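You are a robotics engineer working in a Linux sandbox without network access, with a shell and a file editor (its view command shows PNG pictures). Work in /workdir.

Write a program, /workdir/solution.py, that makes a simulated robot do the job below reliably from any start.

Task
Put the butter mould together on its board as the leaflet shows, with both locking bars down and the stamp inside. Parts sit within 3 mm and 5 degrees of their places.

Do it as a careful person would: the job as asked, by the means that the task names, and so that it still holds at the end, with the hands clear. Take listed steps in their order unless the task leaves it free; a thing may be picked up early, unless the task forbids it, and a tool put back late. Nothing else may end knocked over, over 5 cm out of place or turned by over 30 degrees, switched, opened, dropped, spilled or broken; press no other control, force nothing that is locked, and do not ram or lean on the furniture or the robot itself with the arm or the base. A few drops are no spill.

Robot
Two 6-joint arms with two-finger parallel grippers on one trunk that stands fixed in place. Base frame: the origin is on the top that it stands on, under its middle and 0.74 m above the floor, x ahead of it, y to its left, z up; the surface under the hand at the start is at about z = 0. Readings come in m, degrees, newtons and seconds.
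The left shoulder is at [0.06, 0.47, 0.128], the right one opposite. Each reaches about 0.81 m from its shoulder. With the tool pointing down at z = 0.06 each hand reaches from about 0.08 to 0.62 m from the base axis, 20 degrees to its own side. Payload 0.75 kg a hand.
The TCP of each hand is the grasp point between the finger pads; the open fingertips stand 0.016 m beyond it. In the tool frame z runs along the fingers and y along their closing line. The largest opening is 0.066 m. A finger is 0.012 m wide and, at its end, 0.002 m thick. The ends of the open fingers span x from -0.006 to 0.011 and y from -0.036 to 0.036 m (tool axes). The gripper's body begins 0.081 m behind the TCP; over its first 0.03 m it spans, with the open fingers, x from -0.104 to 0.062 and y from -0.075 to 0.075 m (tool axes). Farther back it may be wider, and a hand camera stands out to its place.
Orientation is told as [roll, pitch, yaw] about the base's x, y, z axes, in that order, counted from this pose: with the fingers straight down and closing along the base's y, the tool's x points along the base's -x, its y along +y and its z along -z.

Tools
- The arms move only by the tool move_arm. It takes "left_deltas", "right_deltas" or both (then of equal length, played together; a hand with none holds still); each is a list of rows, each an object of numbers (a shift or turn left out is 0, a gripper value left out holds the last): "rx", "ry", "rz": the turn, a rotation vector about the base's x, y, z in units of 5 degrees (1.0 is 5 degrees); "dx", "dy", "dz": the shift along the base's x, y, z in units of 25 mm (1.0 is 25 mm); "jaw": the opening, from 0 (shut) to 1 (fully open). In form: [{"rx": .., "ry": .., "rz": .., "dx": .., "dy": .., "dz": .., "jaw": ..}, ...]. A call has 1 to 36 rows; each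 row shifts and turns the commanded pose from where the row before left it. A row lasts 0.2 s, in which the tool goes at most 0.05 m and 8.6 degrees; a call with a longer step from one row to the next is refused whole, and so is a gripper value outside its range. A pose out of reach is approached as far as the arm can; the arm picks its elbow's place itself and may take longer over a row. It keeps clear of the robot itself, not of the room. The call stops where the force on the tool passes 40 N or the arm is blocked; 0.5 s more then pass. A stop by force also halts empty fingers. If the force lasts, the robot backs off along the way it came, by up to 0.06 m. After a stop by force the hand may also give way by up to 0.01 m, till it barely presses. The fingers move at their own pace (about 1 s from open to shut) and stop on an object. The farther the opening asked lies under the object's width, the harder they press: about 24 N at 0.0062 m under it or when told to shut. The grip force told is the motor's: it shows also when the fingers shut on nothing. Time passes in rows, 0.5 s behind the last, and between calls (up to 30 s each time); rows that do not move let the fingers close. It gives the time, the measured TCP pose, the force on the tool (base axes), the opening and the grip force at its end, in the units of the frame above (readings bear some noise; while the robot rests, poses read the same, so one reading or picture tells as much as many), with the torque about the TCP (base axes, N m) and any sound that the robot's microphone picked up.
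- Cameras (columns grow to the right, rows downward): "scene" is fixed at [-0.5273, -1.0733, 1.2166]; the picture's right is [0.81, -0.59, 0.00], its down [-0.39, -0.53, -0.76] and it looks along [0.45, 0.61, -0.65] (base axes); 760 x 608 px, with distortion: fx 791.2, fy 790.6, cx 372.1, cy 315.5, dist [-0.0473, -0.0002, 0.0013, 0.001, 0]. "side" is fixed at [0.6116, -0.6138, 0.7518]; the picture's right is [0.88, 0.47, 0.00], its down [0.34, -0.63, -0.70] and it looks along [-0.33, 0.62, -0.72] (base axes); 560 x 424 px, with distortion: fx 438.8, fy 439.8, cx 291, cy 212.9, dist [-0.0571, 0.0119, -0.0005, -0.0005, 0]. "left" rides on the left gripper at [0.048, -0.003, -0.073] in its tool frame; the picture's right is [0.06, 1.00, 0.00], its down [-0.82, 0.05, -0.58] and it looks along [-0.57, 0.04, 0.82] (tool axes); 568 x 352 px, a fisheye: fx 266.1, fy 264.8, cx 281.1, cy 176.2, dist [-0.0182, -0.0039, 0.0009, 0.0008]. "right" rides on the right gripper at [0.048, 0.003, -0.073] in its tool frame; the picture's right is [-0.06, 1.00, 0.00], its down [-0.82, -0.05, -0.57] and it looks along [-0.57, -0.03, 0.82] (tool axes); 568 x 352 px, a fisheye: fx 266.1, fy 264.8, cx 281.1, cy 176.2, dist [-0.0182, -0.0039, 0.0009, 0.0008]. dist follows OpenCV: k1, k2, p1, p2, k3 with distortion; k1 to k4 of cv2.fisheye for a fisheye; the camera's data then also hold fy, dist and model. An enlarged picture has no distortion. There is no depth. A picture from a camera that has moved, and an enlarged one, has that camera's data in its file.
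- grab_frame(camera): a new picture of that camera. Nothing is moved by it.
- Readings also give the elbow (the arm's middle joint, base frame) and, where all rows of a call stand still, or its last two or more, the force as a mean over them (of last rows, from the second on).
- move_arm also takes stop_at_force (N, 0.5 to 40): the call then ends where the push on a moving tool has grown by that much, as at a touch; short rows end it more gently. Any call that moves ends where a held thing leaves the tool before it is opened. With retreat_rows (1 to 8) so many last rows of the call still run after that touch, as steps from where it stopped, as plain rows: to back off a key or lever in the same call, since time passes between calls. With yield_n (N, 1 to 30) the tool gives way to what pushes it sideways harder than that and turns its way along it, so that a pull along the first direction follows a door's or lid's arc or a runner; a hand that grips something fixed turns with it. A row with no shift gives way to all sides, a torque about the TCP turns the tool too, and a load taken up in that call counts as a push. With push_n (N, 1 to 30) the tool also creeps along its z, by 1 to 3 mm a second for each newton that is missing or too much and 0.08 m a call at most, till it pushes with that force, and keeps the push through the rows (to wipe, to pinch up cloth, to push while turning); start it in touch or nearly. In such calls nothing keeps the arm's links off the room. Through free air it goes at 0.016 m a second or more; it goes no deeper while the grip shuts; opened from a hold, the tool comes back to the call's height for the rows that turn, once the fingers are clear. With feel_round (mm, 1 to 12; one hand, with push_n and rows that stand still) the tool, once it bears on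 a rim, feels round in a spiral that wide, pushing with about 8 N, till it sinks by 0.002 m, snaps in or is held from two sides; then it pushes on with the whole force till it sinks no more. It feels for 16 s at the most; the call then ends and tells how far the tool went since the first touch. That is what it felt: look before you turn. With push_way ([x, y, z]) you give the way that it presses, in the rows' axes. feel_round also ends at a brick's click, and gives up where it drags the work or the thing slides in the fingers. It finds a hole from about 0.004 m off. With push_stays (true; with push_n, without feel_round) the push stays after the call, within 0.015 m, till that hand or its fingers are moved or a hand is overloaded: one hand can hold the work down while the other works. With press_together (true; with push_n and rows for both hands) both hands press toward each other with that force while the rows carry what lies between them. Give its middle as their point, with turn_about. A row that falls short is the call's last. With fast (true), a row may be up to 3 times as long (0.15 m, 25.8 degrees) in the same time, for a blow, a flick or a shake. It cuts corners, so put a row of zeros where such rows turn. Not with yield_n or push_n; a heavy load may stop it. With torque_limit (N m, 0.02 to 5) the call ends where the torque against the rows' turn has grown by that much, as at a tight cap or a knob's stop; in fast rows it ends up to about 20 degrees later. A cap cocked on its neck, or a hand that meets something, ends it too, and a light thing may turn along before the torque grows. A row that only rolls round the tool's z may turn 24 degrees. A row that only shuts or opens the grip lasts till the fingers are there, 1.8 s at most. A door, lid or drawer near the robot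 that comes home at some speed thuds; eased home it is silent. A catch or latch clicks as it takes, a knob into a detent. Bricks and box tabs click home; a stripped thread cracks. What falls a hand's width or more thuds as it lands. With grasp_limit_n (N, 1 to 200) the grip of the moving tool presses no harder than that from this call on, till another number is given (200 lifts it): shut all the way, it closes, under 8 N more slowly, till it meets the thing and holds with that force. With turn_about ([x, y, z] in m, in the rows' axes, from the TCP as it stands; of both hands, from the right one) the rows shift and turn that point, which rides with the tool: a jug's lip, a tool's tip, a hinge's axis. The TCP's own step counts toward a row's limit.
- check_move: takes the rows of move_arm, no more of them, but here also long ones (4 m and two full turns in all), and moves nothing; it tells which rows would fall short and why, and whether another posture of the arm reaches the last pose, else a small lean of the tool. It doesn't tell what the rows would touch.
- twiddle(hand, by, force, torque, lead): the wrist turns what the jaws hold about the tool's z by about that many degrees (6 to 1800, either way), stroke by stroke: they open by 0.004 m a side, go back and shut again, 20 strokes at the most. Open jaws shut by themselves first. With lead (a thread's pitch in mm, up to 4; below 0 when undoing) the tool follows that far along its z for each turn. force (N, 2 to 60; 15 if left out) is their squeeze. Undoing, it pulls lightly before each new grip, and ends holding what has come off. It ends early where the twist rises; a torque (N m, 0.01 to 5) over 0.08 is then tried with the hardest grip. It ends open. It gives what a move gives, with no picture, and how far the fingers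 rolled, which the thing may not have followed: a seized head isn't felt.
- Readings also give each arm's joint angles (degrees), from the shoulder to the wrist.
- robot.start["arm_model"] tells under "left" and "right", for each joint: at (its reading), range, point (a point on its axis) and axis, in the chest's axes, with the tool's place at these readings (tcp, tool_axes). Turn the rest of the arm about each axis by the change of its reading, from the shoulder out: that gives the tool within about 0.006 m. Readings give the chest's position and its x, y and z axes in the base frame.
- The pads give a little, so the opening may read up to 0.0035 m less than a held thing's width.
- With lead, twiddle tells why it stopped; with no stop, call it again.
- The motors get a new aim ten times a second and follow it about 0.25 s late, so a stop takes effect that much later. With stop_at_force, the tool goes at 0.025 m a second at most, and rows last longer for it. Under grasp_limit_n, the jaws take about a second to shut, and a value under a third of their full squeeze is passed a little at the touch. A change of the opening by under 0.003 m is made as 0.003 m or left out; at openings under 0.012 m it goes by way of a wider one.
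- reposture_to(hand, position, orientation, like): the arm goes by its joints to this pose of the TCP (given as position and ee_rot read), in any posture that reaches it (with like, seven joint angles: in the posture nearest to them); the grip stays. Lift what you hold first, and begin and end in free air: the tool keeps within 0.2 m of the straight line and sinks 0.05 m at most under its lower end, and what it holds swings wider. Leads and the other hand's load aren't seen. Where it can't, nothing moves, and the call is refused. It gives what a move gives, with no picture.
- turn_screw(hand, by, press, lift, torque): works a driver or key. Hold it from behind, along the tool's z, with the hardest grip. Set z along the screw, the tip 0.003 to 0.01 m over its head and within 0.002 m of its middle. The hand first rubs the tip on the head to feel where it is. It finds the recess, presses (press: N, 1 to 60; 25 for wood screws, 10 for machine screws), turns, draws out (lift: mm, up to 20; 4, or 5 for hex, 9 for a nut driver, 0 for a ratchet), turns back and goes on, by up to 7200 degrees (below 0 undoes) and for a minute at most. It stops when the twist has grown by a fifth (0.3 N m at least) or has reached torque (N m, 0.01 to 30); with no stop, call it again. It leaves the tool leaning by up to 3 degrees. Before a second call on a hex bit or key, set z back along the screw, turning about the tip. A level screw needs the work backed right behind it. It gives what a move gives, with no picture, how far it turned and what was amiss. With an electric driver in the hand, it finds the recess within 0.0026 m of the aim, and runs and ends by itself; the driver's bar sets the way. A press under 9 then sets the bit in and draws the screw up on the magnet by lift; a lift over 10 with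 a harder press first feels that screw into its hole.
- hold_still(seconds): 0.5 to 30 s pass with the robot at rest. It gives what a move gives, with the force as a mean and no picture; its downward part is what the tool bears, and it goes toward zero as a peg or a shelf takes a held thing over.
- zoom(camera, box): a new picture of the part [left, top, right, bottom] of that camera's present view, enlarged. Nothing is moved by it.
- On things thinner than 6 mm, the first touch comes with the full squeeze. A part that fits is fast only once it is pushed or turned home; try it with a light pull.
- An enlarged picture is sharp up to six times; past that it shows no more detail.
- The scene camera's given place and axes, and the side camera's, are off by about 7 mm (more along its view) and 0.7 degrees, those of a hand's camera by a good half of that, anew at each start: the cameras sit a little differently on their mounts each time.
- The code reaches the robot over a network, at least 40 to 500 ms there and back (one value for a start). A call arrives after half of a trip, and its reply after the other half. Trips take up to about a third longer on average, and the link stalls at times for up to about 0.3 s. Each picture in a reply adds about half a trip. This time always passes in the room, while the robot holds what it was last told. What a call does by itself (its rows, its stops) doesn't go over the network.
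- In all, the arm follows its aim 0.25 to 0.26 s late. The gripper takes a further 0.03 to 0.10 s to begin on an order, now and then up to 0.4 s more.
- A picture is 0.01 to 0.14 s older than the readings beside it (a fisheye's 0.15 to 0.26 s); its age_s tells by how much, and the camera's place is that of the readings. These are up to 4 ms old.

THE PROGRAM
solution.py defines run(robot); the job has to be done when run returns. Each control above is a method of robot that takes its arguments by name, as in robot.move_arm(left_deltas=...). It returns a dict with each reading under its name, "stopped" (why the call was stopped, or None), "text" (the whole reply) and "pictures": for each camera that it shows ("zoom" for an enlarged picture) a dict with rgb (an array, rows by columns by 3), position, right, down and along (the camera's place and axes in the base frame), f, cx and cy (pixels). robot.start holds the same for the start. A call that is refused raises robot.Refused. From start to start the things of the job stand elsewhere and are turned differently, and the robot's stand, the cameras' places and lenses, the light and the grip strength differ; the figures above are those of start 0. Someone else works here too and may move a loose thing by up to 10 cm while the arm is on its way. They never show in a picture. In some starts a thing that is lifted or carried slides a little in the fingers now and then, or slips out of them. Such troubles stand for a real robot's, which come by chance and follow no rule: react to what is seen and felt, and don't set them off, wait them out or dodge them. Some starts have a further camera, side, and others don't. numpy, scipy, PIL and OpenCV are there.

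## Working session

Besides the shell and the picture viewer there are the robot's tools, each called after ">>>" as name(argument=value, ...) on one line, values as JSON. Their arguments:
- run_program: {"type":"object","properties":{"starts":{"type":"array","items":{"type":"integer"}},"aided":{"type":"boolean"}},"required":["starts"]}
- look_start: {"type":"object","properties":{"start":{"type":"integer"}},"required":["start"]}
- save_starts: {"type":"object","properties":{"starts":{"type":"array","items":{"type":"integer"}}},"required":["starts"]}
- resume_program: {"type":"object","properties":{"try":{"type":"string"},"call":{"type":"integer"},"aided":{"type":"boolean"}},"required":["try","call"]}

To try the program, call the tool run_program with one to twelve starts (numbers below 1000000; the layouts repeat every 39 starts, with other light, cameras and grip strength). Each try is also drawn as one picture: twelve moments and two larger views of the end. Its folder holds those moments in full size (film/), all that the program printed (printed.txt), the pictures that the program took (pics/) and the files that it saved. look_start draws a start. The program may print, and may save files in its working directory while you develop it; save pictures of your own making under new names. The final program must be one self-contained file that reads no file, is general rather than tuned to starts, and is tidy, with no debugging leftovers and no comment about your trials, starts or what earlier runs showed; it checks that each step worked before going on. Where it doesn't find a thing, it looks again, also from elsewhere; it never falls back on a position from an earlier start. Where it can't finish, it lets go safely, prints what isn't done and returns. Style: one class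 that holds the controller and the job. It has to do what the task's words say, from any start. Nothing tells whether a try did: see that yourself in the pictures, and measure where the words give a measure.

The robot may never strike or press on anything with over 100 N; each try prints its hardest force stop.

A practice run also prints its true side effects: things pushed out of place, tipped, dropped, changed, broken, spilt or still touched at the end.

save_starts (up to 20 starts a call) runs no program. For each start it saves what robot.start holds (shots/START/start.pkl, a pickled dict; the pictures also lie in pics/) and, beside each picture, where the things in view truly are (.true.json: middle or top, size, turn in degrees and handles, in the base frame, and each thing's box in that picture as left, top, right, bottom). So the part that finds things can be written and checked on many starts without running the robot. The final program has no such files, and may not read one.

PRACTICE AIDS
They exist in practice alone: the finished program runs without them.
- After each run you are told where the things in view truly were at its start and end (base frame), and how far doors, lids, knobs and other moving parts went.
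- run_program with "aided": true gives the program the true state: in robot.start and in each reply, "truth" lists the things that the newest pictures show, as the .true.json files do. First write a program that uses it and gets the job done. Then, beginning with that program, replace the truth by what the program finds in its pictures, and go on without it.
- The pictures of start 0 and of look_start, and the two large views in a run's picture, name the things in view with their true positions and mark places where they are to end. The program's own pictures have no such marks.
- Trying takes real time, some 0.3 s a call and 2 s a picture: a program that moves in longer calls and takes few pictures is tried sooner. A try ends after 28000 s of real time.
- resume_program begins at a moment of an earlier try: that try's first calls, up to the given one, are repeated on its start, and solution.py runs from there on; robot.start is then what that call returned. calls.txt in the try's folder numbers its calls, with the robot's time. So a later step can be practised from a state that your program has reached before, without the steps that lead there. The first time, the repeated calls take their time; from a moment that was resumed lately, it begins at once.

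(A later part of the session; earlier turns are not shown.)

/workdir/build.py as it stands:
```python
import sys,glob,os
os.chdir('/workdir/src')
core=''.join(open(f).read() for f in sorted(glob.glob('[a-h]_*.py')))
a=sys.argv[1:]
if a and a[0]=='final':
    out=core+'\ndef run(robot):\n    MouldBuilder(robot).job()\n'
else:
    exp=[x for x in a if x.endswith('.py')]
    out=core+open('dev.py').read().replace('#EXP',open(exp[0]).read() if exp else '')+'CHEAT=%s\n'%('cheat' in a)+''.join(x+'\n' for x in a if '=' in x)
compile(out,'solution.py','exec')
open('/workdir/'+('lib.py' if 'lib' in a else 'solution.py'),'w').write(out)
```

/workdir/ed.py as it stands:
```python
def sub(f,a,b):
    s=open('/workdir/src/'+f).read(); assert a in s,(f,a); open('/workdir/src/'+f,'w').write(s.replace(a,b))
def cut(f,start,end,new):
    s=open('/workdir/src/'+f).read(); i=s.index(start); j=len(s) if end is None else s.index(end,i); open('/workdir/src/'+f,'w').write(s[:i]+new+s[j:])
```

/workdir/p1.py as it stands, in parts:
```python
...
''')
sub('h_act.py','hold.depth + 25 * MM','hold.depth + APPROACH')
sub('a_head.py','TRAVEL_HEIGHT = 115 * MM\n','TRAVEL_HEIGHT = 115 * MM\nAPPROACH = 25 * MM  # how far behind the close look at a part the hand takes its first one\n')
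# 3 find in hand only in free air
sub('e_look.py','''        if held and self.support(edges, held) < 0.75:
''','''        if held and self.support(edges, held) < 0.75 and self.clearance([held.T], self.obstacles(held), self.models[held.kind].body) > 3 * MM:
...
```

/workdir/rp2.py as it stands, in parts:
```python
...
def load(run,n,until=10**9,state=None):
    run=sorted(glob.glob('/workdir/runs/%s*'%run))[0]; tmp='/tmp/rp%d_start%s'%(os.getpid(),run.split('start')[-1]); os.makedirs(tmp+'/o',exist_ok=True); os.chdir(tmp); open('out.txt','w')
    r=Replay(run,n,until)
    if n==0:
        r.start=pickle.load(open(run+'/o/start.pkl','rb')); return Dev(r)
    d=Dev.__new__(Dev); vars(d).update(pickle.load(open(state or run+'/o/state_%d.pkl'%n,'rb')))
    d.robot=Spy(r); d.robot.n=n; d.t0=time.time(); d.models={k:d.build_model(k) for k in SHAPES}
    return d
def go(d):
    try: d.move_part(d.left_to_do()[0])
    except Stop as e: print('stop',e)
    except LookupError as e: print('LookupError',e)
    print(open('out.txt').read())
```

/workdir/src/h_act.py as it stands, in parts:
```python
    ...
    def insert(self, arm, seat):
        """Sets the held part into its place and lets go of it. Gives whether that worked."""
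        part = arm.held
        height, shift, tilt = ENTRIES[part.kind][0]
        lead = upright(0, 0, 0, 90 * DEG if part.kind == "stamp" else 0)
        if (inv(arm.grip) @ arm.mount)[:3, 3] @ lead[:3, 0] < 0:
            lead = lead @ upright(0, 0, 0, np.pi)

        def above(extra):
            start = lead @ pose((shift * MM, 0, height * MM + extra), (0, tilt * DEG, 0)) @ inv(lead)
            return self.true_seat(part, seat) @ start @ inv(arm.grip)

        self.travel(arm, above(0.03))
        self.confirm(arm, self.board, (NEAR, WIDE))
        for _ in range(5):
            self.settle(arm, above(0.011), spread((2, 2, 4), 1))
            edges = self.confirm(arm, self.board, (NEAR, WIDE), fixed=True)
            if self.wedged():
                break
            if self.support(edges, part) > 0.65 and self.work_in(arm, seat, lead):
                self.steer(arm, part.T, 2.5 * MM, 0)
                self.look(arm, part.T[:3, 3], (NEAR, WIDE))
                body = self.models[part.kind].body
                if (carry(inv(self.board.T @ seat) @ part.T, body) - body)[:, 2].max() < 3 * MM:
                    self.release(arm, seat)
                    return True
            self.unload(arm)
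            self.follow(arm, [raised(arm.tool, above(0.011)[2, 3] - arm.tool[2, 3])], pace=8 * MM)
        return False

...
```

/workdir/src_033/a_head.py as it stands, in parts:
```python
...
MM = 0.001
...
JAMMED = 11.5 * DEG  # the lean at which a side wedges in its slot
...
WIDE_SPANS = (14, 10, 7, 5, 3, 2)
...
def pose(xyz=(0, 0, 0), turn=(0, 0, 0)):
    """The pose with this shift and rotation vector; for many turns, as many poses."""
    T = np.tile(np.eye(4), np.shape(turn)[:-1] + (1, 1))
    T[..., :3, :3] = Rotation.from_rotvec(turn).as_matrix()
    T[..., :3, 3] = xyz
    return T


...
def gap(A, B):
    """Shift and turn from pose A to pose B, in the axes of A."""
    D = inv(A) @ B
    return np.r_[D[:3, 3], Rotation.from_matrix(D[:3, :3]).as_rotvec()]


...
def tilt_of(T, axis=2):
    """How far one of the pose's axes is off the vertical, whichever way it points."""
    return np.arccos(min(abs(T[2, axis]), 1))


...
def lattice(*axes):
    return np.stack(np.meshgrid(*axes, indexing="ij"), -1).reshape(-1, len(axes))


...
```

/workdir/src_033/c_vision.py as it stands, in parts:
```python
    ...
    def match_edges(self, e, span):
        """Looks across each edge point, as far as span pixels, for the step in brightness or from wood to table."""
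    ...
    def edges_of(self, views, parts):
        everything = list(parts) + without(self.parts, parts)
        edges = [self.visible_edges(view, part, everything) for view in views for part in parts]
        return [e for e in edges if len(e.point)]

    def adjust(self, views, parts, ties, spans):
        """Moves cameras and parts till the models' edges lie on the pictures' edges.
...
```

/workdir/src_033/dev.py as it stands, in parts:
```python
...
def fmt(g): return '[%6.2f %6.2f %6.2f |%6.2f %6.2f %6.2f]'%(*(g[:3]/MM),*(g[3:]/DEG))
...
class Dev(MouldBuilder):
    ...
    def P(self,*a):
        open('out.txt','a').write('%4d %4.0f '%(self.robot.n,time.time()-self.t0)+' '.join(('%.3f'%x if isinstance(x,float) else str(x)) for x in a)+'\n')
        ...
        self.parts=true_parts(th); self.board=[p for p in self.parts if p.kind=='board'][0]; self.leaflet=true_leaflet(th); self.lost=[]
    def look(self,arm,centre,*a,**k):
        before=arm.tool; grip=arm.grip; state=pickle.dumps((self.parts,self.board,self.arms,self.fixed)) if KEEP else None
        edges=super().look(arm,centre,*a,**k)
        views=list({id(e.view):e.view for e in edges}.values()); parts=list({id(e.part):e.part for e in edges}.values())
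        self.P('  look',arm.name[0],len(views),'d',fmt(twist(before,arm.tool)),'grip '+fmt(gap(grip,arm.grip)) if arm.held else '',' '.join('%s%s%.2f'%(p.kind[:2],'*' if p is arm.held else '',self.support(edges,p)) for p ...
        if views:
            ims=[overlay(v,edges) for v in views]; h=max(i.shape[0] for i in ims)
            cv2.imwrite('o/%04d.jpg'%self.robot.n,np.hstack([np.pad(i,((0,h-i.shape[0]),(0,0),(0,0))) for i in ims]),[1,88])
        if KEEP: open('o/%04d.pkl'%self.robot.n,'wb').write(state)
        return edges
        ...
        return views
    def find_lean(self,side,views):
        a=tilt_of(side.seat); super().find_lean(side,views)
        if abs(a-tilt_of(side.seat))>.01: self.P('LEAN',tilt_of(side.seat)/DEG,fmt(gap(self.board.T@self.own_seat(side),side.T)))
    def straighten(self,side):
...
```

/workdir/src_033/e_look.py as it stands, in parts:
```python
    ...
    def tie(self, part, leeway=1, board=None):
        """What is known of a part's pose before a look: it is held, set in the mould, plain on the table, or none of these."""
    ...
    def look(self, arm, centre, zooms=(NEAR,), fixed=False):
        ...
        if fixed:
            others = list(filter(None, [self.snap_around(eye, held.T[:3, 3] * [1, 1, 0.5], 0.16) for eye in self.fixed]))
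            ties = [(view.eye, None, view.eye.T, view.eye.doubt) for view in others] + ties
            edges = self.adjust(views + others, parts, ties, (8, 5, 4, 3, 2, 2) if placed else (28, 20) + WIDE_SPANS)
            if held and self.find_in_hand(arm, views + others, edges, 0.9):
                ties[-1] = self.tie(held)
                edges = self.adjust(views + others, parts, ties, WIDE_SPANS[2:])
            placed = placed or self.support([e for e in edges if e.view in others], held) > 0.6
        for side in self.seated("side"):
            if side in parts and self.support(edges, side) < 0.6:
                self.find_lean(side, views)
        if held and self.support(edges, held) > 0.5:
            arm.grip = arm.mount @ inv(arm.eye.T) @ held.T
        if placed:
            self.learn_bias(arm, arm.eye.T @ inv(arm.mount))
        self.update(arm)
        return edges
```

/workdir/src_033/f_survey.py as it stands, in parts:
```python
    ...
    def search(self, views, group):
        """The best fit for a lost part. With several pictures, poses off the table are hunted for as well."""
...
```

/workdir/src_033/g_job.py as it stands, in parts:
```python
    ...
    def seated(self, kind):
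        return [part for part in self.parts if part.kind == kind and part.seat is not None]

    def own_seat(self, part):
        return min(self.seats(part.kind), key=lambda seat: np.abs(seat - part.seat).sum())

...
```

View /workdir/m.png

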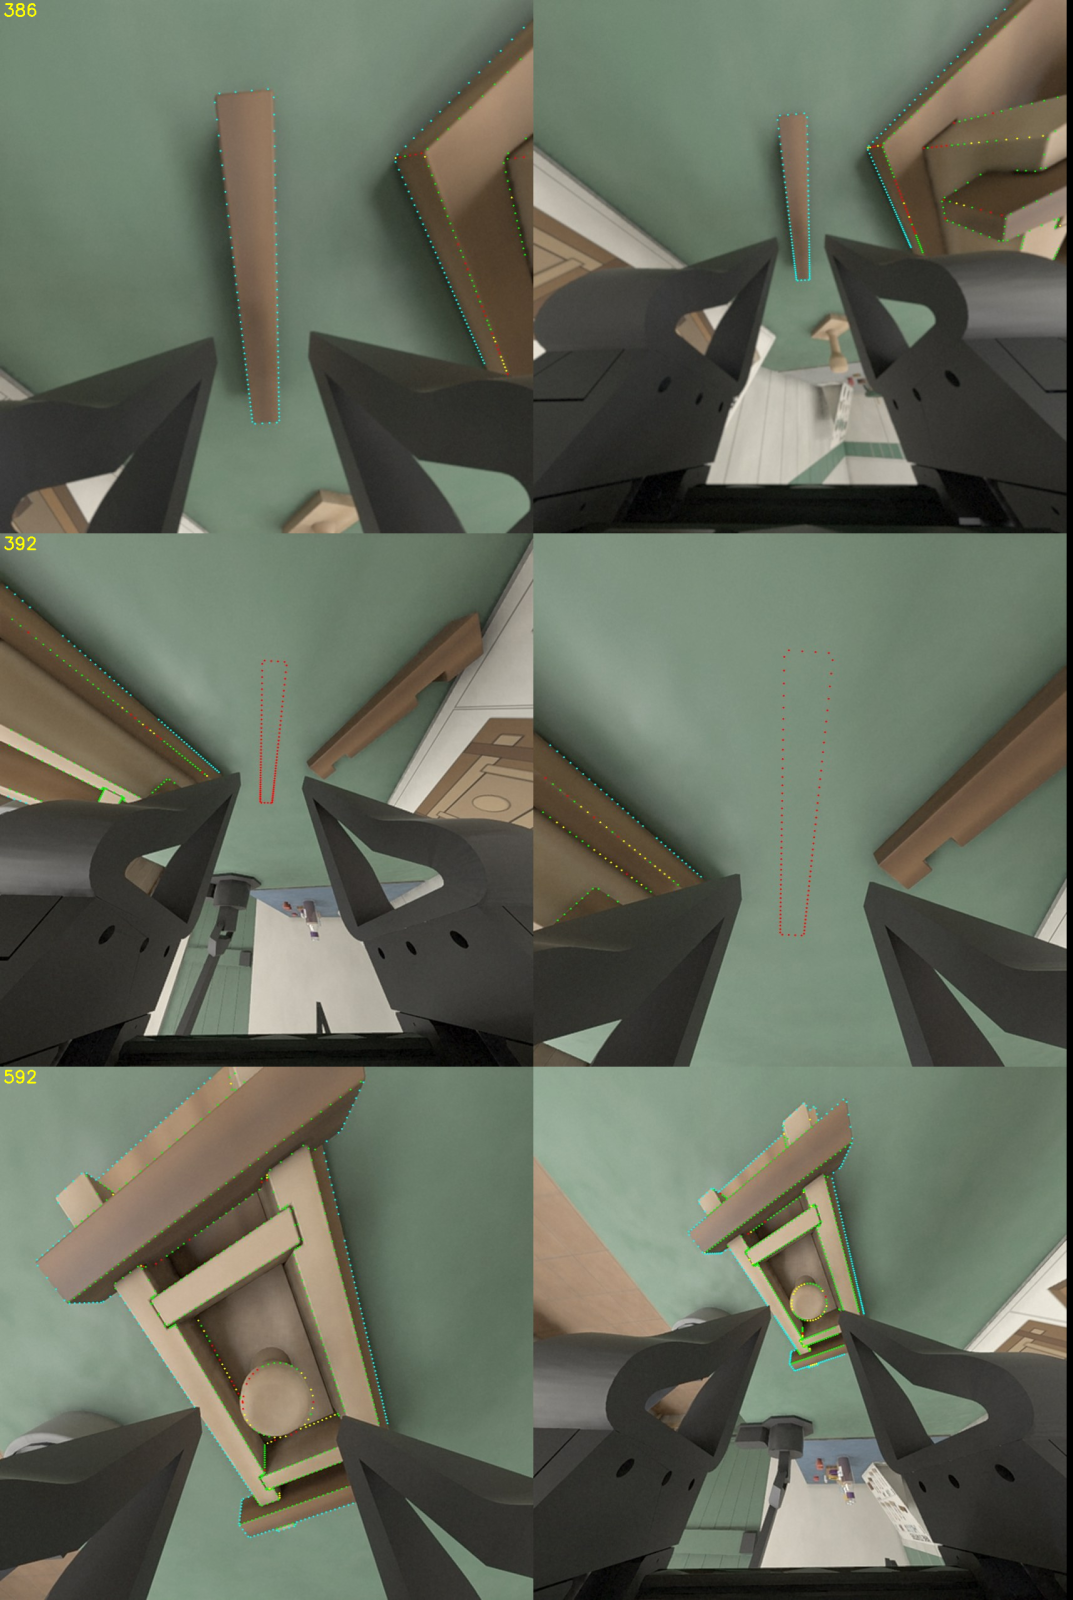

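```bash
cd /workdir; python3 - <<'E'
import glob,re
v=[]
for f in sorted(glob.glob('runs/0[23]*/out.txt')):
    L=open(f).read().split('\n')
    for i,l in enumerate(L):
        if 'WORK stamp True' in l and i+3<len(L) and 'RELEASE' in L[i+2]:
            m=re.search(r'st(\d\.\d+)',L[i+3])
            if m: v.append((float(m[1]),f.split('/')[1]))
print(len(v),sorted(v)[:14])
for kind,k in (('side','si'),('end','en'),('bar','ba')):
    n=0;bad=[]
    for f in sorted(glob.glob('runs/0[23]*/out.txt')):
        L=open(f).read().split('\n')
        for i,l in enumerate(L):
            if 'WORK %s True'%kind in l and i+4<len(L):
                n+=1
                if 'RELEASE' not in L[i+2] or 'FORGET' in L[i+4]: bad.append((f.split('/')[1],l.split()[0],'RELEASE' in L[i+2]))
    print(kind,n,bad)
E
cp solution.py sol_034.py
cat > solution.py <<'E'
import cv2
def run(robot):
    for c in ('scene','side'):
        r=robot.grab_frame(camera=c); cv2.imwrite(c+'.png',r['pictures'][c]['rgb'][:,:,::-1])
E
```

```text
64 [(0.25, '025_start117'), (0.41, '034_start318'), (0.52, '028_start133'), (0.67, '021_start104'), (0.7, '033_start206'), (0.72, '025_start126'), (0.72, '028_start137'), (0.73, '021_start108'), (0.75, '021_start102'), (0.79, '025_start123'), (0.82, '021_start107'), (0.82, '028_start135'), (0.83, '025_start129'), (0.83, '033_start207')]
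side 145 []
end 139 [('025_start126', '211', False), ('025_start127', '167', False)]
bar 131 [('033_start211', '1319', False)]
```

>>> resume_program(try="034_start318", call=389)

```text
start 318: the program ran to its end; ended at 632 s after 2 calls; force stops 0; side effects: none; picture: runs/035_start318/film.png
truly, at the start (base frame, m): mould board middle [0.182, 0.068, 0.011], turned -70.0 degrees; grooved mould side middle [0.427, 0.003, 0.03], turned -60.0 degrees; mould end middle [0.165, -0.199, 0.026], turned -121.0 degrees; notched locking bar middle [0.251, -0.38, 0.014], turned 117.0 degrees; grooved mould side middle [0.131, 0.284, 0.03], turned 7.0 degrees; mould end middle [0.256, -0.218, 0.026], turned -63.0 degrees; notched locking bar middle [0.33, -0.232, 0.014], turned -169.0 degrees; butter stamp middle [0.388, 0.257, 0.042], turned -135.0 degrees; mould leaflet middle [0.613, 0.035, 0.133], turned -94.0 degrees
truly, at the end (base frame, m): mould board middle [0.181, 0.071, 0.011], turned -70.0 degrees; grooved mould side middle [0.216, 0.085, 0.044], turned 110.0 degrees; mould end middle [0.161, 0.125, 0.048], turned 110.0 degrees; notched locking bar middle [0.209, -0.006, 0.07], turned 110.0 degrees; grooved mould side middle [0.145, 0.059, 0.044], turned -70.0 degrees; mould end middle [0.2, 0.019, 0.048], turned -70.0 degrees; notched locking bar middle [0.353, 0.003, 0.014], turned -20.0 degrees; butter stamp middle [0.388, 0.257, 0.042], turned -135.0 degrees
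```

```bash
cd /workdir; cp sol_034.py solution.py; python3 - <<'E'
import glob,re
for f in sorted(glob.glob('runs/0[23]*/out.txt')):
    L=open(f).read().split('\n'); plan=None; name=f.split('/')[1]
    if name[:3] not in ('021','025','028','034'): continue
    for i,l in enumerate(L):
        if 'PLAN' in l: plan=l; pi=i
        if 'slipped' in l:
            nl=sum('look' in x for x in L[pi:i])
            print(name,re.sub(r'.*PLAN (\w+).*from (.*)',r'\1 from \2',plan),'| looks',nl,'|',L[i-1].split('FORGET')[-1] if 'FORGET' in L[i-1] else '')
E
```

```text
021_start100 bar from [ 0.415 -0.111] to [0.128 0.064 0.   ] RELAY | looks 3 |  bar [ 0.342 -0.037  0.129]
021_start100 bar from [ 0.415 -0.111] to [0.128 0.064 0.   ] RELAY | looks 3 | 
021_start100 bar from [ 0.272 -0.205] to [0.148 0.208 0.   ] RELAY | looks 4 |  bar [ 0.274 -0.163  0.179]
021_start100 bar from [ 0.272 -0.205] to [0.148 0.208 0.   ] RELAY | looks 4 | 
021_start100 bar from [ 0.249 -0.206] to [0.416 0.04  0.   ] RELAY | looks 4 |  bar [ 0.294 -0.14   0.172]
021_start100 bar from [ 0.249 -0.206] to [0.416 0.04  0.   ] RELAY | looks 4 | 
021_start100 bar from [ 0.203 -0.243] to [ 0.096 -0.208  0.064] RELAY | looks 4 |  bar [ 0.199 -0.239  0.183]
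021_start100 bar from [ 0.203 -0.243] to [ 0.096 -0.208  0.064] RELAY | looks 4 | 
021_start100 stamp from [0.453 0.281] to [0.257 0.005 0.022]  | looks 3 |  stamp [0.376 0.11  0.129]
021_start100 stamp from [0.453 0.281] to [0.257 0.005 0.022]  | looks 3 | 
021_start101 end from [ 0.306 -0.322] to [ 0.186 -0.12   0.022]  | looks 3 |  end [ 0.282 -0.236  0.124]
021_start101 end from [ 0.306 -0.322] to [ 0.186 -0.12   0.022]  | looks 3 | 
021_start101 end from [0.273 0.046] to [0.244 0.024 0.   ] RELAY | looks 4 |  end [0.289 0.018 0.142]
021_start101 end from [0.273 0.046] to [0.244 0.024 0.   ] RELAY | looks 4 | 
021_start111 stamp from [0.327 0.182] to [0.267 0.038 0.022]  | looks 3 |  stamp [0.329 0.166 0.123]
021_start111 stamp from [0.327 0.182] to [0.267 0.038 0.022]  | looks 3 | 
025_start117 stamp from [0.501 0.359] to [0.277 0.008 0.022]  | looks 2 |  stamp [0.501 0.359 0.038]
025_start117 stamp from [0.501 0.359] to [0.277 0.008 0.022]  | looks 2 | 
025_start118 end from [ 0.198 -0.209] to [ 0.157 -0.02   0.022]  | looks 3 |  end [ 0.204 -0.192  0.123]
025_start118 end from [ 0.198 -0.209] to [ 0.157 -0.02   0.022]  | looks 3 | 
025_start123 end from [ 0.17 -0.2 ] to [0.332 0.012 0.   ] RELAY | looks 3 |  end [ 0.203 -0.141  0.117]
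025_start123 end from [ 0.17 -0.2 ] to [0.332 0.012 0.   ] RELAY | looks 3 | 
025_start127 bar from [ 0.445 -0.272] to [ 0.354 -0.109  0.056]  | looks 2 |  bar [ 0.446 -0.27   0.037]
025_start127 bar from [ 0.445 -0.272] to [ 0.354 -0.109  0.056]  | looks 2 | 
028_start132 bar from [ 0.302 -0.319] to [0.298 0.047 0.056]  | looks 3 |  bar [ 0.312 -0.305  0.125]
028_start132 bar from [ 0.302 -0.319] to [0.298 0.047 0.056]  | looks 3 | 
028_start136 bar from [ 0.206 -0.176] to [ 0.232 -0.008  0.056]  | looks 2 |  bar [ 0.205 -0.176  0.038]
028_start136 bar from [ 0.206 -0.176] to [ 0.232 -0.008  0.056]  | looks 2 | 
028_start152 side from [0.219 0.193] to [ 0.255 -0.046  0.014]  | looks 3 |  side [0.229 0.149 0.122]
028_start152 side from [0.219 0.193] to [ 0.255 -0.046  0.014]  | looks 3 | 
028_start154 side from [0.071 0.302] to [0.215 0.018 0.014]  | looks 3 |  side [0.072 0.294 0.12 ]
028_start154 side from [0.071 0.302] to [0.215 0.018 0.014]  | looks 3 | 
028_start155 side from [0.053 0.201] to [0.368 0.041 0.014]  | looks 2 |  side [0.053 0.201 0.04 ]
028_start155 side from [0.053 0.201] to [0.368 0.041 0.014]  | looks 2 | 
034_start313 side from [0.398 0.347] to [ 0.225 -0.009  0.014]  | looks 3 |  side [0.401 0.324 0.126]
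034_start313 side from [0.398 0.347] to [ 0.225 -0.009  0.014]  | looks 3 | 
034_start313 stamp from [0.396 0.2  ] to [ 0.209 -0.042  0.022]  | looks 3 |  stamp [0.387 0.165 0.125]
034_start313 stamp from [0.396 0.2  ] to [ 0.209 -0.042  0.022]  | looks 3 | 
034_start315 bar from [ 0.035 -0.162] to [0.162 0.062 0.056]  | looks 3 |  bar [ 0.038 -0.166  0.121]
034_start315 bar from [ 0.035 -0.162] to [0.162 0.062 0.056]  | looks 3 | 
034_start323 end from [ 0.14  -0.016] to [0.293 0.104 0.022]  | looks 2 |  end [ 0.141 -0.017  0.035]
034_start323 end from [ 0.14  -0.016] to [0.293 0.104 0.022]  | looks 2 | 
034_start323 bar from [ 0.34  -0.257] to [ 0.302 -0.034  0.056]  | looks 3 |  bar [ 0.346 -0.243  0.127]
034_start323 bar from [ 0.34  -0.257] to [ 0.302 -0.034  0.056]  | looks 3 | 
```

```bash
cd /workdir; python3 - <<'E'
from ed import *
cut('e_look.py',"    def find_lean(","    def look(",'''    def find_in_seat(self, part, views):
        """Tries how else a part that fits the pictures badly may sit: a side wedged aslant, the stamp within its play."""
        ways = [pose((0, 0.7 * MM * way, 1.4 * MM * abs(way)), (JAMMED * way, 0, 0)) for way in (0, -1, 1)]
        if part.kind == "stamp":
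            ways = [pose(shift * MM) for shift in lattice((0, -1.5, 1.5), (0, -1.2, 1.2), [0])]
        seat, best = self.own_seat(part), (0.75, part.seat, part.T)
        for way in ways:
            part.seat, part.T = seat @ way, self.board.T @ seat @ way
            support = self.support(self.adjust(views, [part], [self.tie(part)], WIDE_SPANS[2:]), part, 60)
            best = max(best, (support, part.seat, part.T), key=lambda fit: fit[0])
        _, part.seat, part.T = best

''')
sub('e_look.py','''        for side in self.seated("side"):
            if side in parts and self.support(edges, side) < 0.6:
                self.find_lean(side, views)
''','''        for part in self.seated("side") + self.seated("stamp"):
            if part in parts and self.support(edges, part) < 0.6:
                self.find_in_seat(part, views)
                edges = [e for e in edges if e.part is not part] + [self.match_edges(e, 2.5) for e in self.edges_of(views, [part])]
''')
sub('h_act.py','''[:, 2].max() < 3 * MM:''','''[:, 2].max() < (7 if part.kind == "stamp" else 3) * MM:''')
sub('dev.py','''    def find_lean(self,side,views):
        a=tilt_of(side.seat); super().find_lean(side,views)
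''','''    def find_in_seat(self,side,views):
        a=tilt_of(side.seat); super().find_in_seat(side,views)
        if side.kind=='stamp': self.P('INSEAT',fmt(gap(self.board.T@self.own_seat(side),side.T)))
''')
E
python3 build.py lib; grep PLAN runs/034_start318/out.txt | tail -1; cat > q9.py <<'E'
from rp2 import *
import re
n=int([l for l in open('/workdir/runs/034_start318/out.txt') if 'PLAN' in l][-1].split()[0])
d=load('034_start318',n,593)
go(d)
E
OMP_NUM_THREADS=1 python3 q9.py | tail -6 | cut -c1-220
```

```text
 538 1280 PLAN stamp left lean 0>0 up [-0. -0.  1.] [ 0.  0. 73.] from [0.391 0.262] to [0.184 0.076 0.022] 
 584    3 WORK stamp True calls 23
 587    3   look l 2 d [ -0.39  -0.15  -0.05 | -0.23  -0.02  -0.07] grip [ -0.29  -0.20  -0.62 | -0.12   0.31   0.02] en1.00 si0.94 en0.97 si1.00 bo1.00 ba1.00 ba0.94 st*0.97
 587    3 RELEASE [  0.13  -1.28  -0.19 | -0.26   0.03  -0.42] [ 1.5  1.9 11.2] board [183.6  75. ]
 592    4 INSEAT [ -1.51  -1.75  -0.14 | -0.69  -0.07  -0.15]
 592    4   look l 2 d [  0.08   0.11   0.29 |  0.04   0.17   0.04]  en0.98 si0.94 en0.95 si0.98 bo1.00 ba0.96 ba0.96 st0.86
```

```bash
cd /workdir; python3 -m black --version; python3 -m pyflakes --version; python3 -m pycodestyle --version; awk 'length>120{print FILENAME":"FNR": "$0}' src/[a-h]_*.py | sed 's/src.//' | cut -c1-200
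```

```text
a_head.py:168:     return np.array([(x, s * (y + width / MM / 2), z) for x in (-6, 8) for s in (-1, 1) for y, z in ((7, 16), (20, -12))]) * MM
c_vision.py:39:                 rows.append(np.r_[(out * radius + [0, 0, z]) * MM, along, out, 0, 0, up, 1, rows[-1][-1] + (k % 6 == 0)])
c_vision.py:42:             size=np.array(size) * MM, middle=(low + high) / 2 * MM, boxes=np.array(boxes) * MM, hull=np.array(hull) * MM,
c_vision.py:192:         return miss, weight, [(view.eye, -np.c_[slope, np.cross(local, slope)]), (part, np.c_[own, np.cross(e.point, own)])]
d_motion.py:33:         rise = np.arcsin(out[2] / span) + np.arccos(min(1, (UPPER_ARM ** 2 + span ** 2 - FOREARM ** 2) / (2 * UPPER_ARM * span)))
d_motion.py:86:         arm.slack = np.where(np.abs(moved) > 0.15 * DEG, np.sign(moved) * PLAY, np.clip(arm.slack + asked - moved, -PLAY, PLAY))
d_motion.py:160:         return np.minimum(self.clearance(tools, boxes, points), [carry(tool, self.hand_points)[:, 2].min() for tool in tools])
d_motion.py:188:         return np.array([bearing, np.hypot(*out[:2]), tool[2, 3], (yaw - bearing + np.pi) % (2 * np.pi) - np.pi, lean_x, lean_y])
d_motion.py:227:             corners[first:last + 1] += self.random.normal(size=6) * (self.random.random(6) < 0.3) * step * [2, 2, 1.5, 6, 2, 2]
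d_motion.py:233:                 best = min(best, way_by(bent(best.corners) if plan is None else drawn_in(*plan)), key=lambda way: way.cost)
e_look.py:23:         """What is known of a part's pose before a look: it is held, set in the mould, plain on the table, or none of these."""
e_look.py:35:             return part, None, lowered if part.T[2, 3] - lowered[2, 3] < 4 * MM else part.T, spread(2 * leeway, 2 * leeway)
e_look.py:55:         """Tries how else a part that fits the pictures badly may sit: a side wedged aslant, the stamp within its play."""
e_look.py:69:         parts = [part for part in without(self.parts, [held]) if np.hypot(*(part.T[:2, 3] - centre[:2])) < 0.25 or part is self.board]
e_look.py:82:             others = list(filter(None, [self.snap_around(eye, held.T[:3, 3] * [1, 1, 0.5], 0.16) for eye in self.fixed]))
e_look.py:92:                 edges = [e for e in edges if e.part is not part] + [self.match_edges(e, 2.5) for e in self.edges_of(views, [part])]
f_survey.py:31:             scores.append(cv2.filter2D(evidence, -1, (inside / inside.sum() - ring / ring.sum()).reshape(2 * half + 1, -1)))
f_survey.py:79:             on, within = (sample(image, p[..., :2] / np.maximum(p[..., 2:], 1e-3) * view.f + view.centre) for p in (edge, inside))
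f_survey.py:83:             total += (seen * np.minimum((normal ** 2 * (on[..., :2] @ [1, -1j])).real, 1)).mean(1) - within[..., 2].mean(1)
f_survey.py:94:         return pose(np.c_[places, random.uniform(0.01, 0.1, count)], Rotation.from_euler("xyz", angles * DEG).as_rotvec())
f_survey.py:97:         """Poses near the seeds at which a part explains strange edges, bred from a swarm with one picture of each camera."""
f_survey.py:108:             widths = [np.clip(blur * MM * view.f / np.linalg.norm((part.T - view.eye.T)[:3, 3]), 1, 25) for view in views]
f_survey.py:109:             images = [cv2.GaussianBlur(image, (0, 0), w) * np.float32([w / 2, w / 2, 1]) for image, w in zip(sharp, widths)]
f_survey.py:132:         flaws += self.clearance([T], self.obstacles(), model.middle[None])[0] < 2 * MM or not self.on_table([T], model.middle[None], 5)[0]
f_survey.py:153:                 best = self.best_fit(views, group, [best.T] + self.hunt(views, part, seeds + [part.T] * (len(seeds) + 1)))
f_survey.py:154:         changes = [pose((shift * MM, 0, 0), (roll * DEG, 0, 0)) for shift, roll in ((0, 0), (-20, 0), (20, 0), (0, -8), (0, 8))]
f_survey.py:190:             if part in self.parts and inner.sum() > 150 and share_of(view.table, inner) > (0.1 if part is self.board else 0.35):
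f_survey.py:218:                 if placed or self.align(view, eye.doubt + spread(0 if known else 15, 0)) or eye in close + self.fixed[:1]:
f_survey.py:242:         outline = max(cv2.findContours(table.astype(np.uint8), cv2.RETR_EXTERNAL, cv2.CHAIN_APPROX_SIMPLE)[0], key=cv2.contourArea)
f_survey.py:255:                 points = carry(pose(turn=(0, LEAFLET_LEAN, 0)), rim) @ options[:, :3, :3].transpose(0, 2, 1) + options[:, None, :3, 3]
f_survey.py:259:             self.wall[:3, 3] = self.wall[:3, 0] * (lattice(MAP_X, MAP_Y, [0])[within.ravel() > 0] @ self.wall[:3, 0]).max()
f_survey.py:268:         places += [(arm, -np.sign(arm.shoulder[1]) * bearing * DEG, 0.27, 0) for bearing in (50, 85, 20, 115) for arm in self.arms]
f_survey.py:269:         places = [(arm, self.from_polar(arm, [bearing, distance, 0.2, roll, 0, 0])) for arm, bearing, distance, roll in places]
g_job.py:25:         holds = [Record(T=frame @ upright(shift * MM, 0, 0, turn * DEG) @ pose(turn=(0, tilt * DEG, 0)) @ raised(DOWN, behind),
g_job.py:45:         cost = (off_down(tools[0]) / (17 * DEG)) ** 2 + (max(off_down(tools[0] @ arm.mount) - 60 * DEG, 0) / (12 * DEG)) ** 2
g_job.py:113:         spots = [upright(*cells[k], 0, self.random.uniform(0, 2 * np.pi)) @ hold.rests[k % len(hold.rests)] for k in chosen]
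g_job.py:115:         cramped = np.maximum(0.06 - room, 0) + np.maximum((0.14 if hold.seats else 0.22) - np.hypot(*cells[chosen].T), 0)
g_job.py:132:         held = [(arm.held, [(0, arm, Record(**{**vars(arm.hold), "T": inv(arm.grip)}))]) for arm in self.arms if arm.held]
h_act.py:18:             fits.append(self.support([self.match_edges(e, 2.5) for e in seen if len(e.point)], turned) - 0.05 * (T[2, 2] < -0.7))
h_act.py:68:         actual = np.array([carry(inv(self.board.T) @ side.T @ inv(side.seat), point) for side, point in zip(sides, nominal)])
h_act.py:70:         return self.board.T @ pose(seat[:3, 3] + shift * [1, 1, 0], (0, 0, -line[0] / line[1])) @ pose(-seat[:3, 3]) @ seat
h_act.py:96:                     sink = np.clip(miss[2] - 4 * MM, 2 * MM, 6 * MM) if height == 0 or miss[2] > 2 * MM else max(miss[2], 0)
h_act.py:140:                 if (carry(inv(self.board.T @ seat) @ part.T, body) - body)[:, 2].max() < (7 if part.kind == "stamp" else 3) * MM:
h_act.py:161:         """Presses the shut fingertips on a part and draws it to the goal. It may turn on the way, so it is found anew."""
python3.13: No module named black
python3.13: No module named pyflakes
python3.13: No module named pycodestyle
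```

```bash
cd /workdir; python3 build.py "SETBACKS=14"; tail -2 solution.py
```

```text
CHEAT=False
SETBACKS=14
```

>>> run_program(starts=[324,325,326,327,328,329,330,331,332,333,334,335])

```text
start 324: the program ran to its end; ended at 558 s after 367 calls; force stops 0; side effects: none; picture: runs/036_start324/film.png
truly, at the start (base frame, m): mould board middle [0.253, 0.022, 0.011], turned 152.0 degrees; grooved mould side middle [0.185, 0.225, 0.03], turned -168.0 degrees; mould end middle [0.128, -0.18, 0.026], turned -54.0 degrees; notched locking bar middle [0.426, 0.033, 0.014], turned 2.0 degrees; grooved mould side middle [0.332, 0.36, 0.03], turned 99.0 degrees; mould end middle [0.225, -0.299, 0.026], turned -110.0 degrees; notched locking bar middle [0.325, -0.185, 0.014], turned -13.0 degrees; butter stamp middle [0.436, 0.206, 0.042], turned 146.0 degrees; mould leaflet middle [0.622, 0.003, 0.133], turned -88.0 degrees
truly, at the end (base frame, m): mould board middle [0.252, 0.022, 0.011], turned 152.0 degrees; grooved mould side middle [0.234, -0.011, 0.044], turned -28.0 degrees; mould end middle [0.301, -0.004, 0.048], turned -28.0 degrees; notched locking bar middle [0.178, 0.062, 0.07], turned -28.0 degrees; grooved mould side middle [0.27, 0.056, 0.044], turned 152.0 degrees; mould end middle [0.202, 0.049, 0.048], turned -28.0 degrees; notched locking bar middle [0.325, -0.017, 0.07], turned -28.0 degrees; butter stamp middle [0.252, 0.024, 0.064], turned 152.0 degrees
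The mould is put together.

start 325: the program ran to its end; ended at 546 s after 379 calls; force stops 0; side effects: none; picture: runs/036_start325/film.png
truly, at the start (base frame, m): mould board middle [0.277, 0.032, 0.011], turned 172.0 degrees; grooved mould side middle [0.256, 0.458, 0.03], turned -64.0 degrees; mould end middle [0.256, -0.112, 0.026], turned -111.0 degrees; notched locking bar middle [0.38, -0.141, 0.014], turned 109.0 degrees; grooved mould side middle [0.243, 0.217, 0.03], turned 16.0 degrees; mould end middle [0.151, -0.098, 0.026], turned -97.0 degrees; notched locking bar middle [0.117, -0.321, 0.014], turned 108.0 degrees; butter stamp middle [0.501, 0.283, 0.042], turned 135.0 degrees; mould leaflet middle [0.578, -0.048, 0.133], turned -84.0 degrees
truly, at the end (base frame, m): mould board middle [0.275, 0.033, 0.011], turned 172.0 degrees; grooved mould side middle [0.269, -0.004, 0.044], turned -9.0 degrees; mould end middle [0.22, 0.042, 0.048], turned -8.0 degrees; notched locking bar middle [0.193, 0.046, 0.07], turned 171.0 degrees; grooved mould side middle [0.281, 0.072, 0.044], turned 171.0 degrees; mould end middle [0.33, 0.026, 0.048], turned -8.0 degrees; notched locking bar middle [0.357, 0.022, 0.07], turned -8.0 degrees; butter stamp middle [0.274, 0.035, 0.064], turned -9.0 degrees
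The mould is put together.

start 326: the program ran to its end; ended at 432 s after 371 calls; force stops 0; side effects: none; picture: runs/036_start326/film.png
truly, at the start (base frame, m): mould board middle [0.195, 0.005, 0.011], turned 1.0 degrees; grooved mould side middle [0.279, 0.355, 0.03], turned -59.0 degrees; mould end middle [0.134, -0.159, 0.026], turned -91.0 degrees; notched locking bar middle [0.414, -0.219, 0.014], turned 87.0 degrees; grooved mould side middle [0.305, 0.172, 0.03], turned 171.0 degrees; mould end middle [0.128, -0.206, 0.026], turned -107.0 degrees; notched locking bar middle [0.393, -0.036, 0.014], turned -30.0 degrees; butter stamp middle [0.423, 0.341, 0.042], turned 11.0 degrees; mould leaflet middle [0.622, -0.02, 0.133], turned -88.0 degrees
truly, at the end (base frame, m): mould board middle [0.195, 0.004, 0.011], turned 1.0 degrees; grooved mould side middle [0.195, -0.034, 0.044], turned 1.0 degrees; mould end middle [0.25, 0.005, 0.048], turned 1.0 degrees; notched locking bar middle [0.111, 0.002, 0.07], turned -179.0 degrees; grooved mould side middle [0.194, 0.042, 0.044], turned -179.0 degrees; mould end middle [0.138, 0.003, 0.048], turned -179.0 degrees; notched locking bar middle [0.277, 0.006, 0.07], turned 1.0 degrees; butter stamp middle [0.194, 0.004, 0.064], turned 2.0 degrees
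The mould is put together.

start 327: the program ran to its end; ended at 1128 s after 829 calls; force stops 0; side effects: none; picture: runs/036_start327/film.png
truly, at the start (base frame, m): mould board middle [0.213, 0.04, 0.011], turned -175.0 degrees; grooved mould side middle [0.124, 0.236, 0.03], turned -72.0 degrees; mould end middle [0.119, -0.192, 0.026], turned -101.0 degrees; notched locking bar middle [0.209, -0.151, 0.014], turned 9.0 degrees; grooved mould side middle [0.275, 0.254, 0.03], turned 81.0 degrees; mould end middle [0.313, -0.231, 0.026], turned -75.0 degrees; notched locking bar middle [0.301, -0.317, 0.014], turned 38.0 degrees; butter stamp middle [0.385, 0.181, 0.042], turned -90.0 degrees; mould leaflet middle [0.584, -0.022, 0.133], turned -92.0 degrees
truly, at the end (base frame, m): mould board middle [0.213, 0.039, 0.011], turned -175.0 degrees; grooved mould side middle [0.216, 0.001, 0.044], turned 5.0 degrees; mould end middle [0.268, 0.043, 0.048], turned -175.0 degrees; notched locking bar middle [0.129, 0.032, 0.07], turned -175.0 degrees; grooved mould side middle [0.209, 0.077, 0.044], turned -175.0 degrees; mould end middle [0.157, 0.034, 0.048], turned 5.0 degrees; notched locking bar middle [0.295, 0.046, 0.07], turned -175.0 degrees; butter stamp middle [0.211, 0.04, 0.064], turned -175.0 degrees
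Looking again: the bar is not where it was.
Looking again: the bar slipped out of the fingers.
Looking again: the bar slipped out of the fingers.
Looking again: the left arm finds no way.
Looking again: the bar slipped out of the fingers.
Looking again: the bar slipped out of the fingers.
Looking again: the bar slipped out of the fingers.
Looking again: the bar slipped out of the fingers.
Looking again: the bar slipped out of the fingers.
Looking again: the bar slipped out of the fingers.
The mould is put together.

start 328: the program ran to its end; ended at 636 s after 524 calls; force stops 0; side effects: none; picture: runs/036_start328/film.png
truly, at the start (base frame, m): mould board middle [0.435, 0.142, 0.011], turned -91.0 degrees; grooved mould side middle [0.222, 0.39, 0.03], turned 88.0 degrees; mould end middle [0.223, -0.157, 0.026], turned -112.0 degrees; notched locking bar middle [0.27, -0.012, 0.014], turned 127.0 degrees; grooved mould side middle [0.148, 0.071, 0.03], turned -77.0 degrees; mould end middle [0.358, -0.208, 0.026], turned -78.0 degrees; notched locking bar middle [0.38, -0.332, 0.014], turned -78.0 degrees; butter stamp middle [0.333, 0.377, 0.042], turned 78.0 degrees; mould leaflet middle [0.63, -0.009, 0.133], turned -91.0 degrees
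truly, at the end (base frame, m): mould board middle [0.433, 0.145, 0.011], turned -91.0 degrees; grooved mould side middle [0.471, 0.145, 0.044], turned 89.0 degrees; mould end middle [0.434, 0.202, 0.048], turned -91.0 degrees; notched locking bar middle [0.435, 0.229, 0.07], turned -91.0 degrees; grooved mould side middle [0.395, 0.147, 0.044], turned -91.0 degrees; mould end middle [0.431, 0.089, 0.048], turned -91.0 degrees; notched locking bar middle [0.431, 0.063, 0.07], turned 89.0 degrees; butter stamp middle [0.432, 0.147, 0.064], turned 89.0 degrees
Looking again: the bar slipped out of the fingers.
The mould is put together.

start 329: the program ran to its end; ended at 478 s after 394 calls; force stops 0; side effects: none; picture: runs/036_start329/film.png
truly, at the start (base frame, m): mould board middle [0.233, 0.021, 0.011], turned -15.0 degrees; grooved mould side middle [0.325, 0.32, 0.03], turned -106.0 degrees; mould end middle [0.237, -0.156, 0.026], turned -89.0 degrees; notched locking bar middle [0.33, -0.263, 0.014], turned -165.0 degrees; grooved mould side middle [0.186, 0.233, 0.03], turned -111.0 degrees; mould end middle [0.16, -0.214, 0.026], turned -101.0 degrees; notched locking bar middle [0.455, 0.0, 0.014], turned -151.0 degrees; butter stamp middle [0.489, 0.262, 0.042], turned 164.0 degrees; mould leaflet middle [0.632, -0.082, 0.133], turned -94.0 degrees
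truly, at the end (base frame, m): mould board middle [0.23, 0.022, 0.011], turned -15.0 degrees; grooved mould side middle [0.24, 0.058, 0.044], turned 165.0 degrees; mould end middle [0.176, 0.037, 0.048], turned -15.0 degrees; notched locking bar middle [0.151, 0.044, 0.07], turned 165.0 degrees; grooved mould side middle [0.22, -0.015, 0.044], turned -15.0 degrees; mould end middle [0.284, 0.007, 0.048], turned -15.0 degrees; notched locking bar middle [0.311, 0.0, 0.07], turned 165.0 degrees; butter stamp middle [0.23, 0.023, 0.064], turned 165.0 degrees
The mould is put together.

start 330: the program ran to its end; ended at 565 s after 386 calls; force stops 0; side effects: none; picture: runs/036_start330/film.png
truly, at the start (base frame, m): mould board middle [0.215, -0.025, 0.011], turned -59.0 degrees; grooved mould side middle [0.337, 0.202, 0.03], turned 159.0 degrees; mould end middle [0.238, -0.203, 0.026], turned -112.0 degrees; notched locking bar middle [0.414, 0.027, 0.014], turned 67.0 degrees; grooved mould side middle [0.148, 0.257, 0.03], turned 74.0 degrees; mould end middle [0.159, -0.269, 0.026], turned -97.0 degrees; notched locking bar middle [0.43, -0.288, 0.014], turned -152.0 degrees; butter stamp middle [0.51, 0.331, 0.042], turned 175.0 degrees; mould leaflet middle [0.62, -0.08, 0.133], turned -86.0 degrees
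truly, at the end (base frame, m): mould board middle [0.214, -0.024, 0.011], turned -60.0 degrees; grooved mould side middle [0.247, -0.005, 0.044], turned 120.0 degrees; mould end middle [0.185, 0.025, 0.048], turned 120.0 degrees; notched locking bar middle [0.173, 0.049, 0.07], turned -60.0 degrees; grooved mould side middle [0.181, -0.042, 0.044], turned -60.0 degrees; mould end middle [0.242, -0.073, 0.048], turned -60.0 degrees; notched locking bar middle [0.256, -0.096, 0.07], turned -60.0 degrees; butter stamp middle [0.213, -0.022, 0.064], turned 120.0 degrees
The mould is put together.

start 331: the program ran to its end; ended at 495 s after 388 calls; force stops 0; side effects: none; picture: runs/036_start331/film.png
truly, at the start (base frame, m): mould board middle [0.312, -0.012, 0.011], turned -2.0 degrees; grooved mould side middle [0.336, 0.237, 0.03], turned -78.0 degrees; mould end middle [0.111, -0.171, 0.026], turned -123.0 degrees; notched locking bar middle [0.202, -0.177, 0.014], turned 24.0 degrees; grooved mould side middle [0.146, 0.211, 0.03], turned 79.0 degrees; mould end middle [0.223, -0.3, 0.026], turned -77.0 degrees; notched locking bar middle [0.396, -0.358, 0.014], turned -145.0 degrees; butter stamp middle [0.474, 0.164, 0.042], turned -153.0 degrees; mould leaflet middle [0.618, -0.157, 0.133], turned -99.0 degrees
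truly, at the end (base frame, m): mould board middle [0.309, -0.013, 0.011], turned -2.0 degrees; grooved mould side middle [0.307, -0.051, 0.044], turned -2.0 degrees; mould end middle [0.364, -0.014, 0.048], turned 178.0 degrees; notched locking bar middle [0.226, -0.01, 0.07], turned -2.0 degrees; grooved mould side middle [0.311, 0.026, 0.044], turned 178.0 degrees; mould end middle [0.253, -0.01, 0.048], turned -2.0 degrees; notched locking bar middle [0.392, -0.016, 0.07], turned -2.0 degrees; butter stamp middle [0.307, -0.013, 0.064], turned 177.0 degrees
The mould is put together.

start 332: the program ran to its end; ended at 521 s after 402 calls; force stops 0; side effects: none; picture: runs/036_start332/film.png
truly, at the start (base frame, m): mould board middle [0.29, 0.093, 0.011], turned -90.0 degrees; grooved mould side middle [0.313, 0.325, 0.03], turned 4.0 degrees; mould end middle [0.237, -0.076, 0.026], turned -57.0 degrees; notched locking bar middle [0.453, -0.073, 0.014], turned -28.0 degrees; grooved mould side middle [0.417, 0.16, 0.03], turned -107.0 degrees; mould end middle [0.28, -0.22, 0.026], turned -84.0 degrees; notched locking bar middle [0.413, -0.257, 0.014], turned 95.0 degrees; butter stamp middle [0.088, 0.156, 0.042], turned -78.0 degrees; mould leaflet middle [0.623, -0.06, 0.133], turned -87.0 degrees
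truly, at the end (base frame, m): mould board middle [0.289, 0.094, 0.011], turned -90.0 degrees; grooved mould side middle [0.251, 0.094, 0.044], turned -90.0 degrees; mould end middle [0.288, 0.151, 0.048], turned -90.0 degrees; notched locking bar middle [0.289, 0.178, 0.07], turned 90.0 degrees; grooved mould side middle [0.327, 0.095, 0.044], turned 90.0 degrees; mould end middle [0.289, 0.038, 0.048], turned 90.0 degrees; notched locking bar middle [0.29, 0.011, 0.07], turned 90.0 degrees; butter stamp middle [0.288, 0.095, 0.064], turned -89.0 degrees
The mould is put together.

start 333: the program ran to its end; ended at 638 s after 436 calls; force stops 0; side effects: none; picture: runs/036_start333/film.png
truly, at the start (base frame, m): mould board middle [0.147, -0.053, 0.011], turned -85.0 degrees; grooved mould side middle [0.174, 0.189, 0.03], turned 13.0 degrees; mould end middle [0.08, -0.257, 0.026], turned -96.0 degrees; notched locking bar middle [0.325, -0.174, 0.014], turned -128.0 degrees; grooved mould side middle [0.296, 0.038, 0.03], turned 89.0 degrees; mould end middle [0.058, -0.316, 0.026], turned -81.0 degrees; notched locking bar middle [0.296, -0.301, 0.014], turned 109.0 degrees; butter stamp middle [0.213, 0.311, 0.042], turned 100.0 degrees; mould leaflet middle [0.537, -0.137, 0.133], turned -89.0 degrees
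truly, at the end (base frame, m): mould board middle [0.145, -0.052, 0.011], turned -85.0 degrees; grooved mould side middle [0.107, -0.055, 0.044], turned -85.0 degrees; mould end middle [0.15, -0.108, 0.048], turned -85.0 degrees; notched locking bar middle [0.138, 0.031, 0.07], turned -85.0 degrees; grooved mould side middle [0.183, -0.048, 0.044], turned 95.0 degrees; mould end middle [0.14, 0.005, 0.048], turned 95.0 degrees; notched locking bar middle [0.153, -0.135, 0.07], turned 95.0 degrees; butter stamp middle [0.144, -0.05, 0.064], turned 95.0 degrees
Looking again: the side slipped out of the fingers.
Looking again: the bar slipped out of the fingers.
The mould is put together.

start 334: the program ran to its end; ended at 648 s after 524 calls; force stops 0; side effects: none; picture: runs/036_start334/film.png
truly, at the start (base frame, m): mould board middle [0.253, 0.001, 0.011], turned -109.0 degrees; grooved mould side middle [0.2, 0.245, 0.03], turned 35.0 degrees; mould end middle [0.143, -0.176, 0.026], turned -104.0 degrees; notched locking bar middle [0.412, -0.114, 0.014], turned -6.0 degrees; grooved mould side middle [0.339, 0.306, 0.03], turned 87.0 degrees; mould end middle [0.261, -0.177, 0.026], turned -95.0 degrees; notched locking bar middle [0.275, -0.349, 0.014], turned 122.0 degrees; butter stamp middle [0.451, 0.279, 0.042], turned -134.0 degrees; mould leaflet middle [0.613, -0.057, 0.133], turned -93.0 degrees
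truly, at the end (base frame, m): mould board middle [0.253, 0.002, 0.011], turned -109.0 degrees; grooved mould side middle [0.218, 0.015, 0.044], turned -109.0 degrees; mould end middle [0.235, -0.051, 0.048], turned -109.0 degrees; notched locking bar middle [0.227, -0.076, 0.07], turned -109.0 degrees; grooved mould side middle [0.29, -0.01, 0.044], turned 71.0 degrees; mould end middle [0.272, 0.056, 0.048], turned 71.0 degrees; notched locking bar middle [0.281, 0.081, 0.07], turned 71.0 degrees; butter stamp middle [0.253, 0.003, 0.064], turned -109.0 degrees
Looking again: the bar slipped out of the fingers.
The mould is put together.

start 335: the program ran to its end; ended at 514 s after 424 calls; force stops 0; side effects: none; picture: runs/036_start335/film.png
truly, at the start (base frame, m): mould board middle [0.237, -0.139, 0.011], turned 160.0 degrees; grooved mould side middle [0.155, 0.281, 0.03], turned -10.0 degrees; mould end middle [0.17, -0.315, 0.026], turned -73.0 degrees; notched locking bar middle [0.426, -0.464, 0.014], turned -37.0 degrees; grooved mould side middle [0.289, 0.098, 0.03], turned 67.0 degrees; mould end middle [0.303, -0.322, 0.026], turned -69.0 degrees; notched locking bar middle [0.469, -0.353, 0.014], turned -94.0 degrees; butter stamp middle [0.435, 0.192, 0.042], turned -122.0 degrees
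truly, at the end (base frame, m): mould board middle [0.236, -0.141, 0.011], turned 160.0 degrees; grooved mould side middle [0.249, -0.105, 0.044], turned 160.0 degrees; mould end middle [0.288, -0.16, 0.048], turned -20.0 degrees; notched locking bar middle [0.158, -0.113, 0.07], turned -20.0 degrees; grooved mould side middle [0.222, -0.177, 0.044], turned -20.0 degrees; mould end middle [0.183, -0.122, 0.048], turned -20.0 degrees; notched locking bar middle [0.313, -0.17, 0.07], turned 160.0 degrees; butter stamp middle [0.235, -0.142, 0.064], turned -20.0 degrees
The mould is put together.
```

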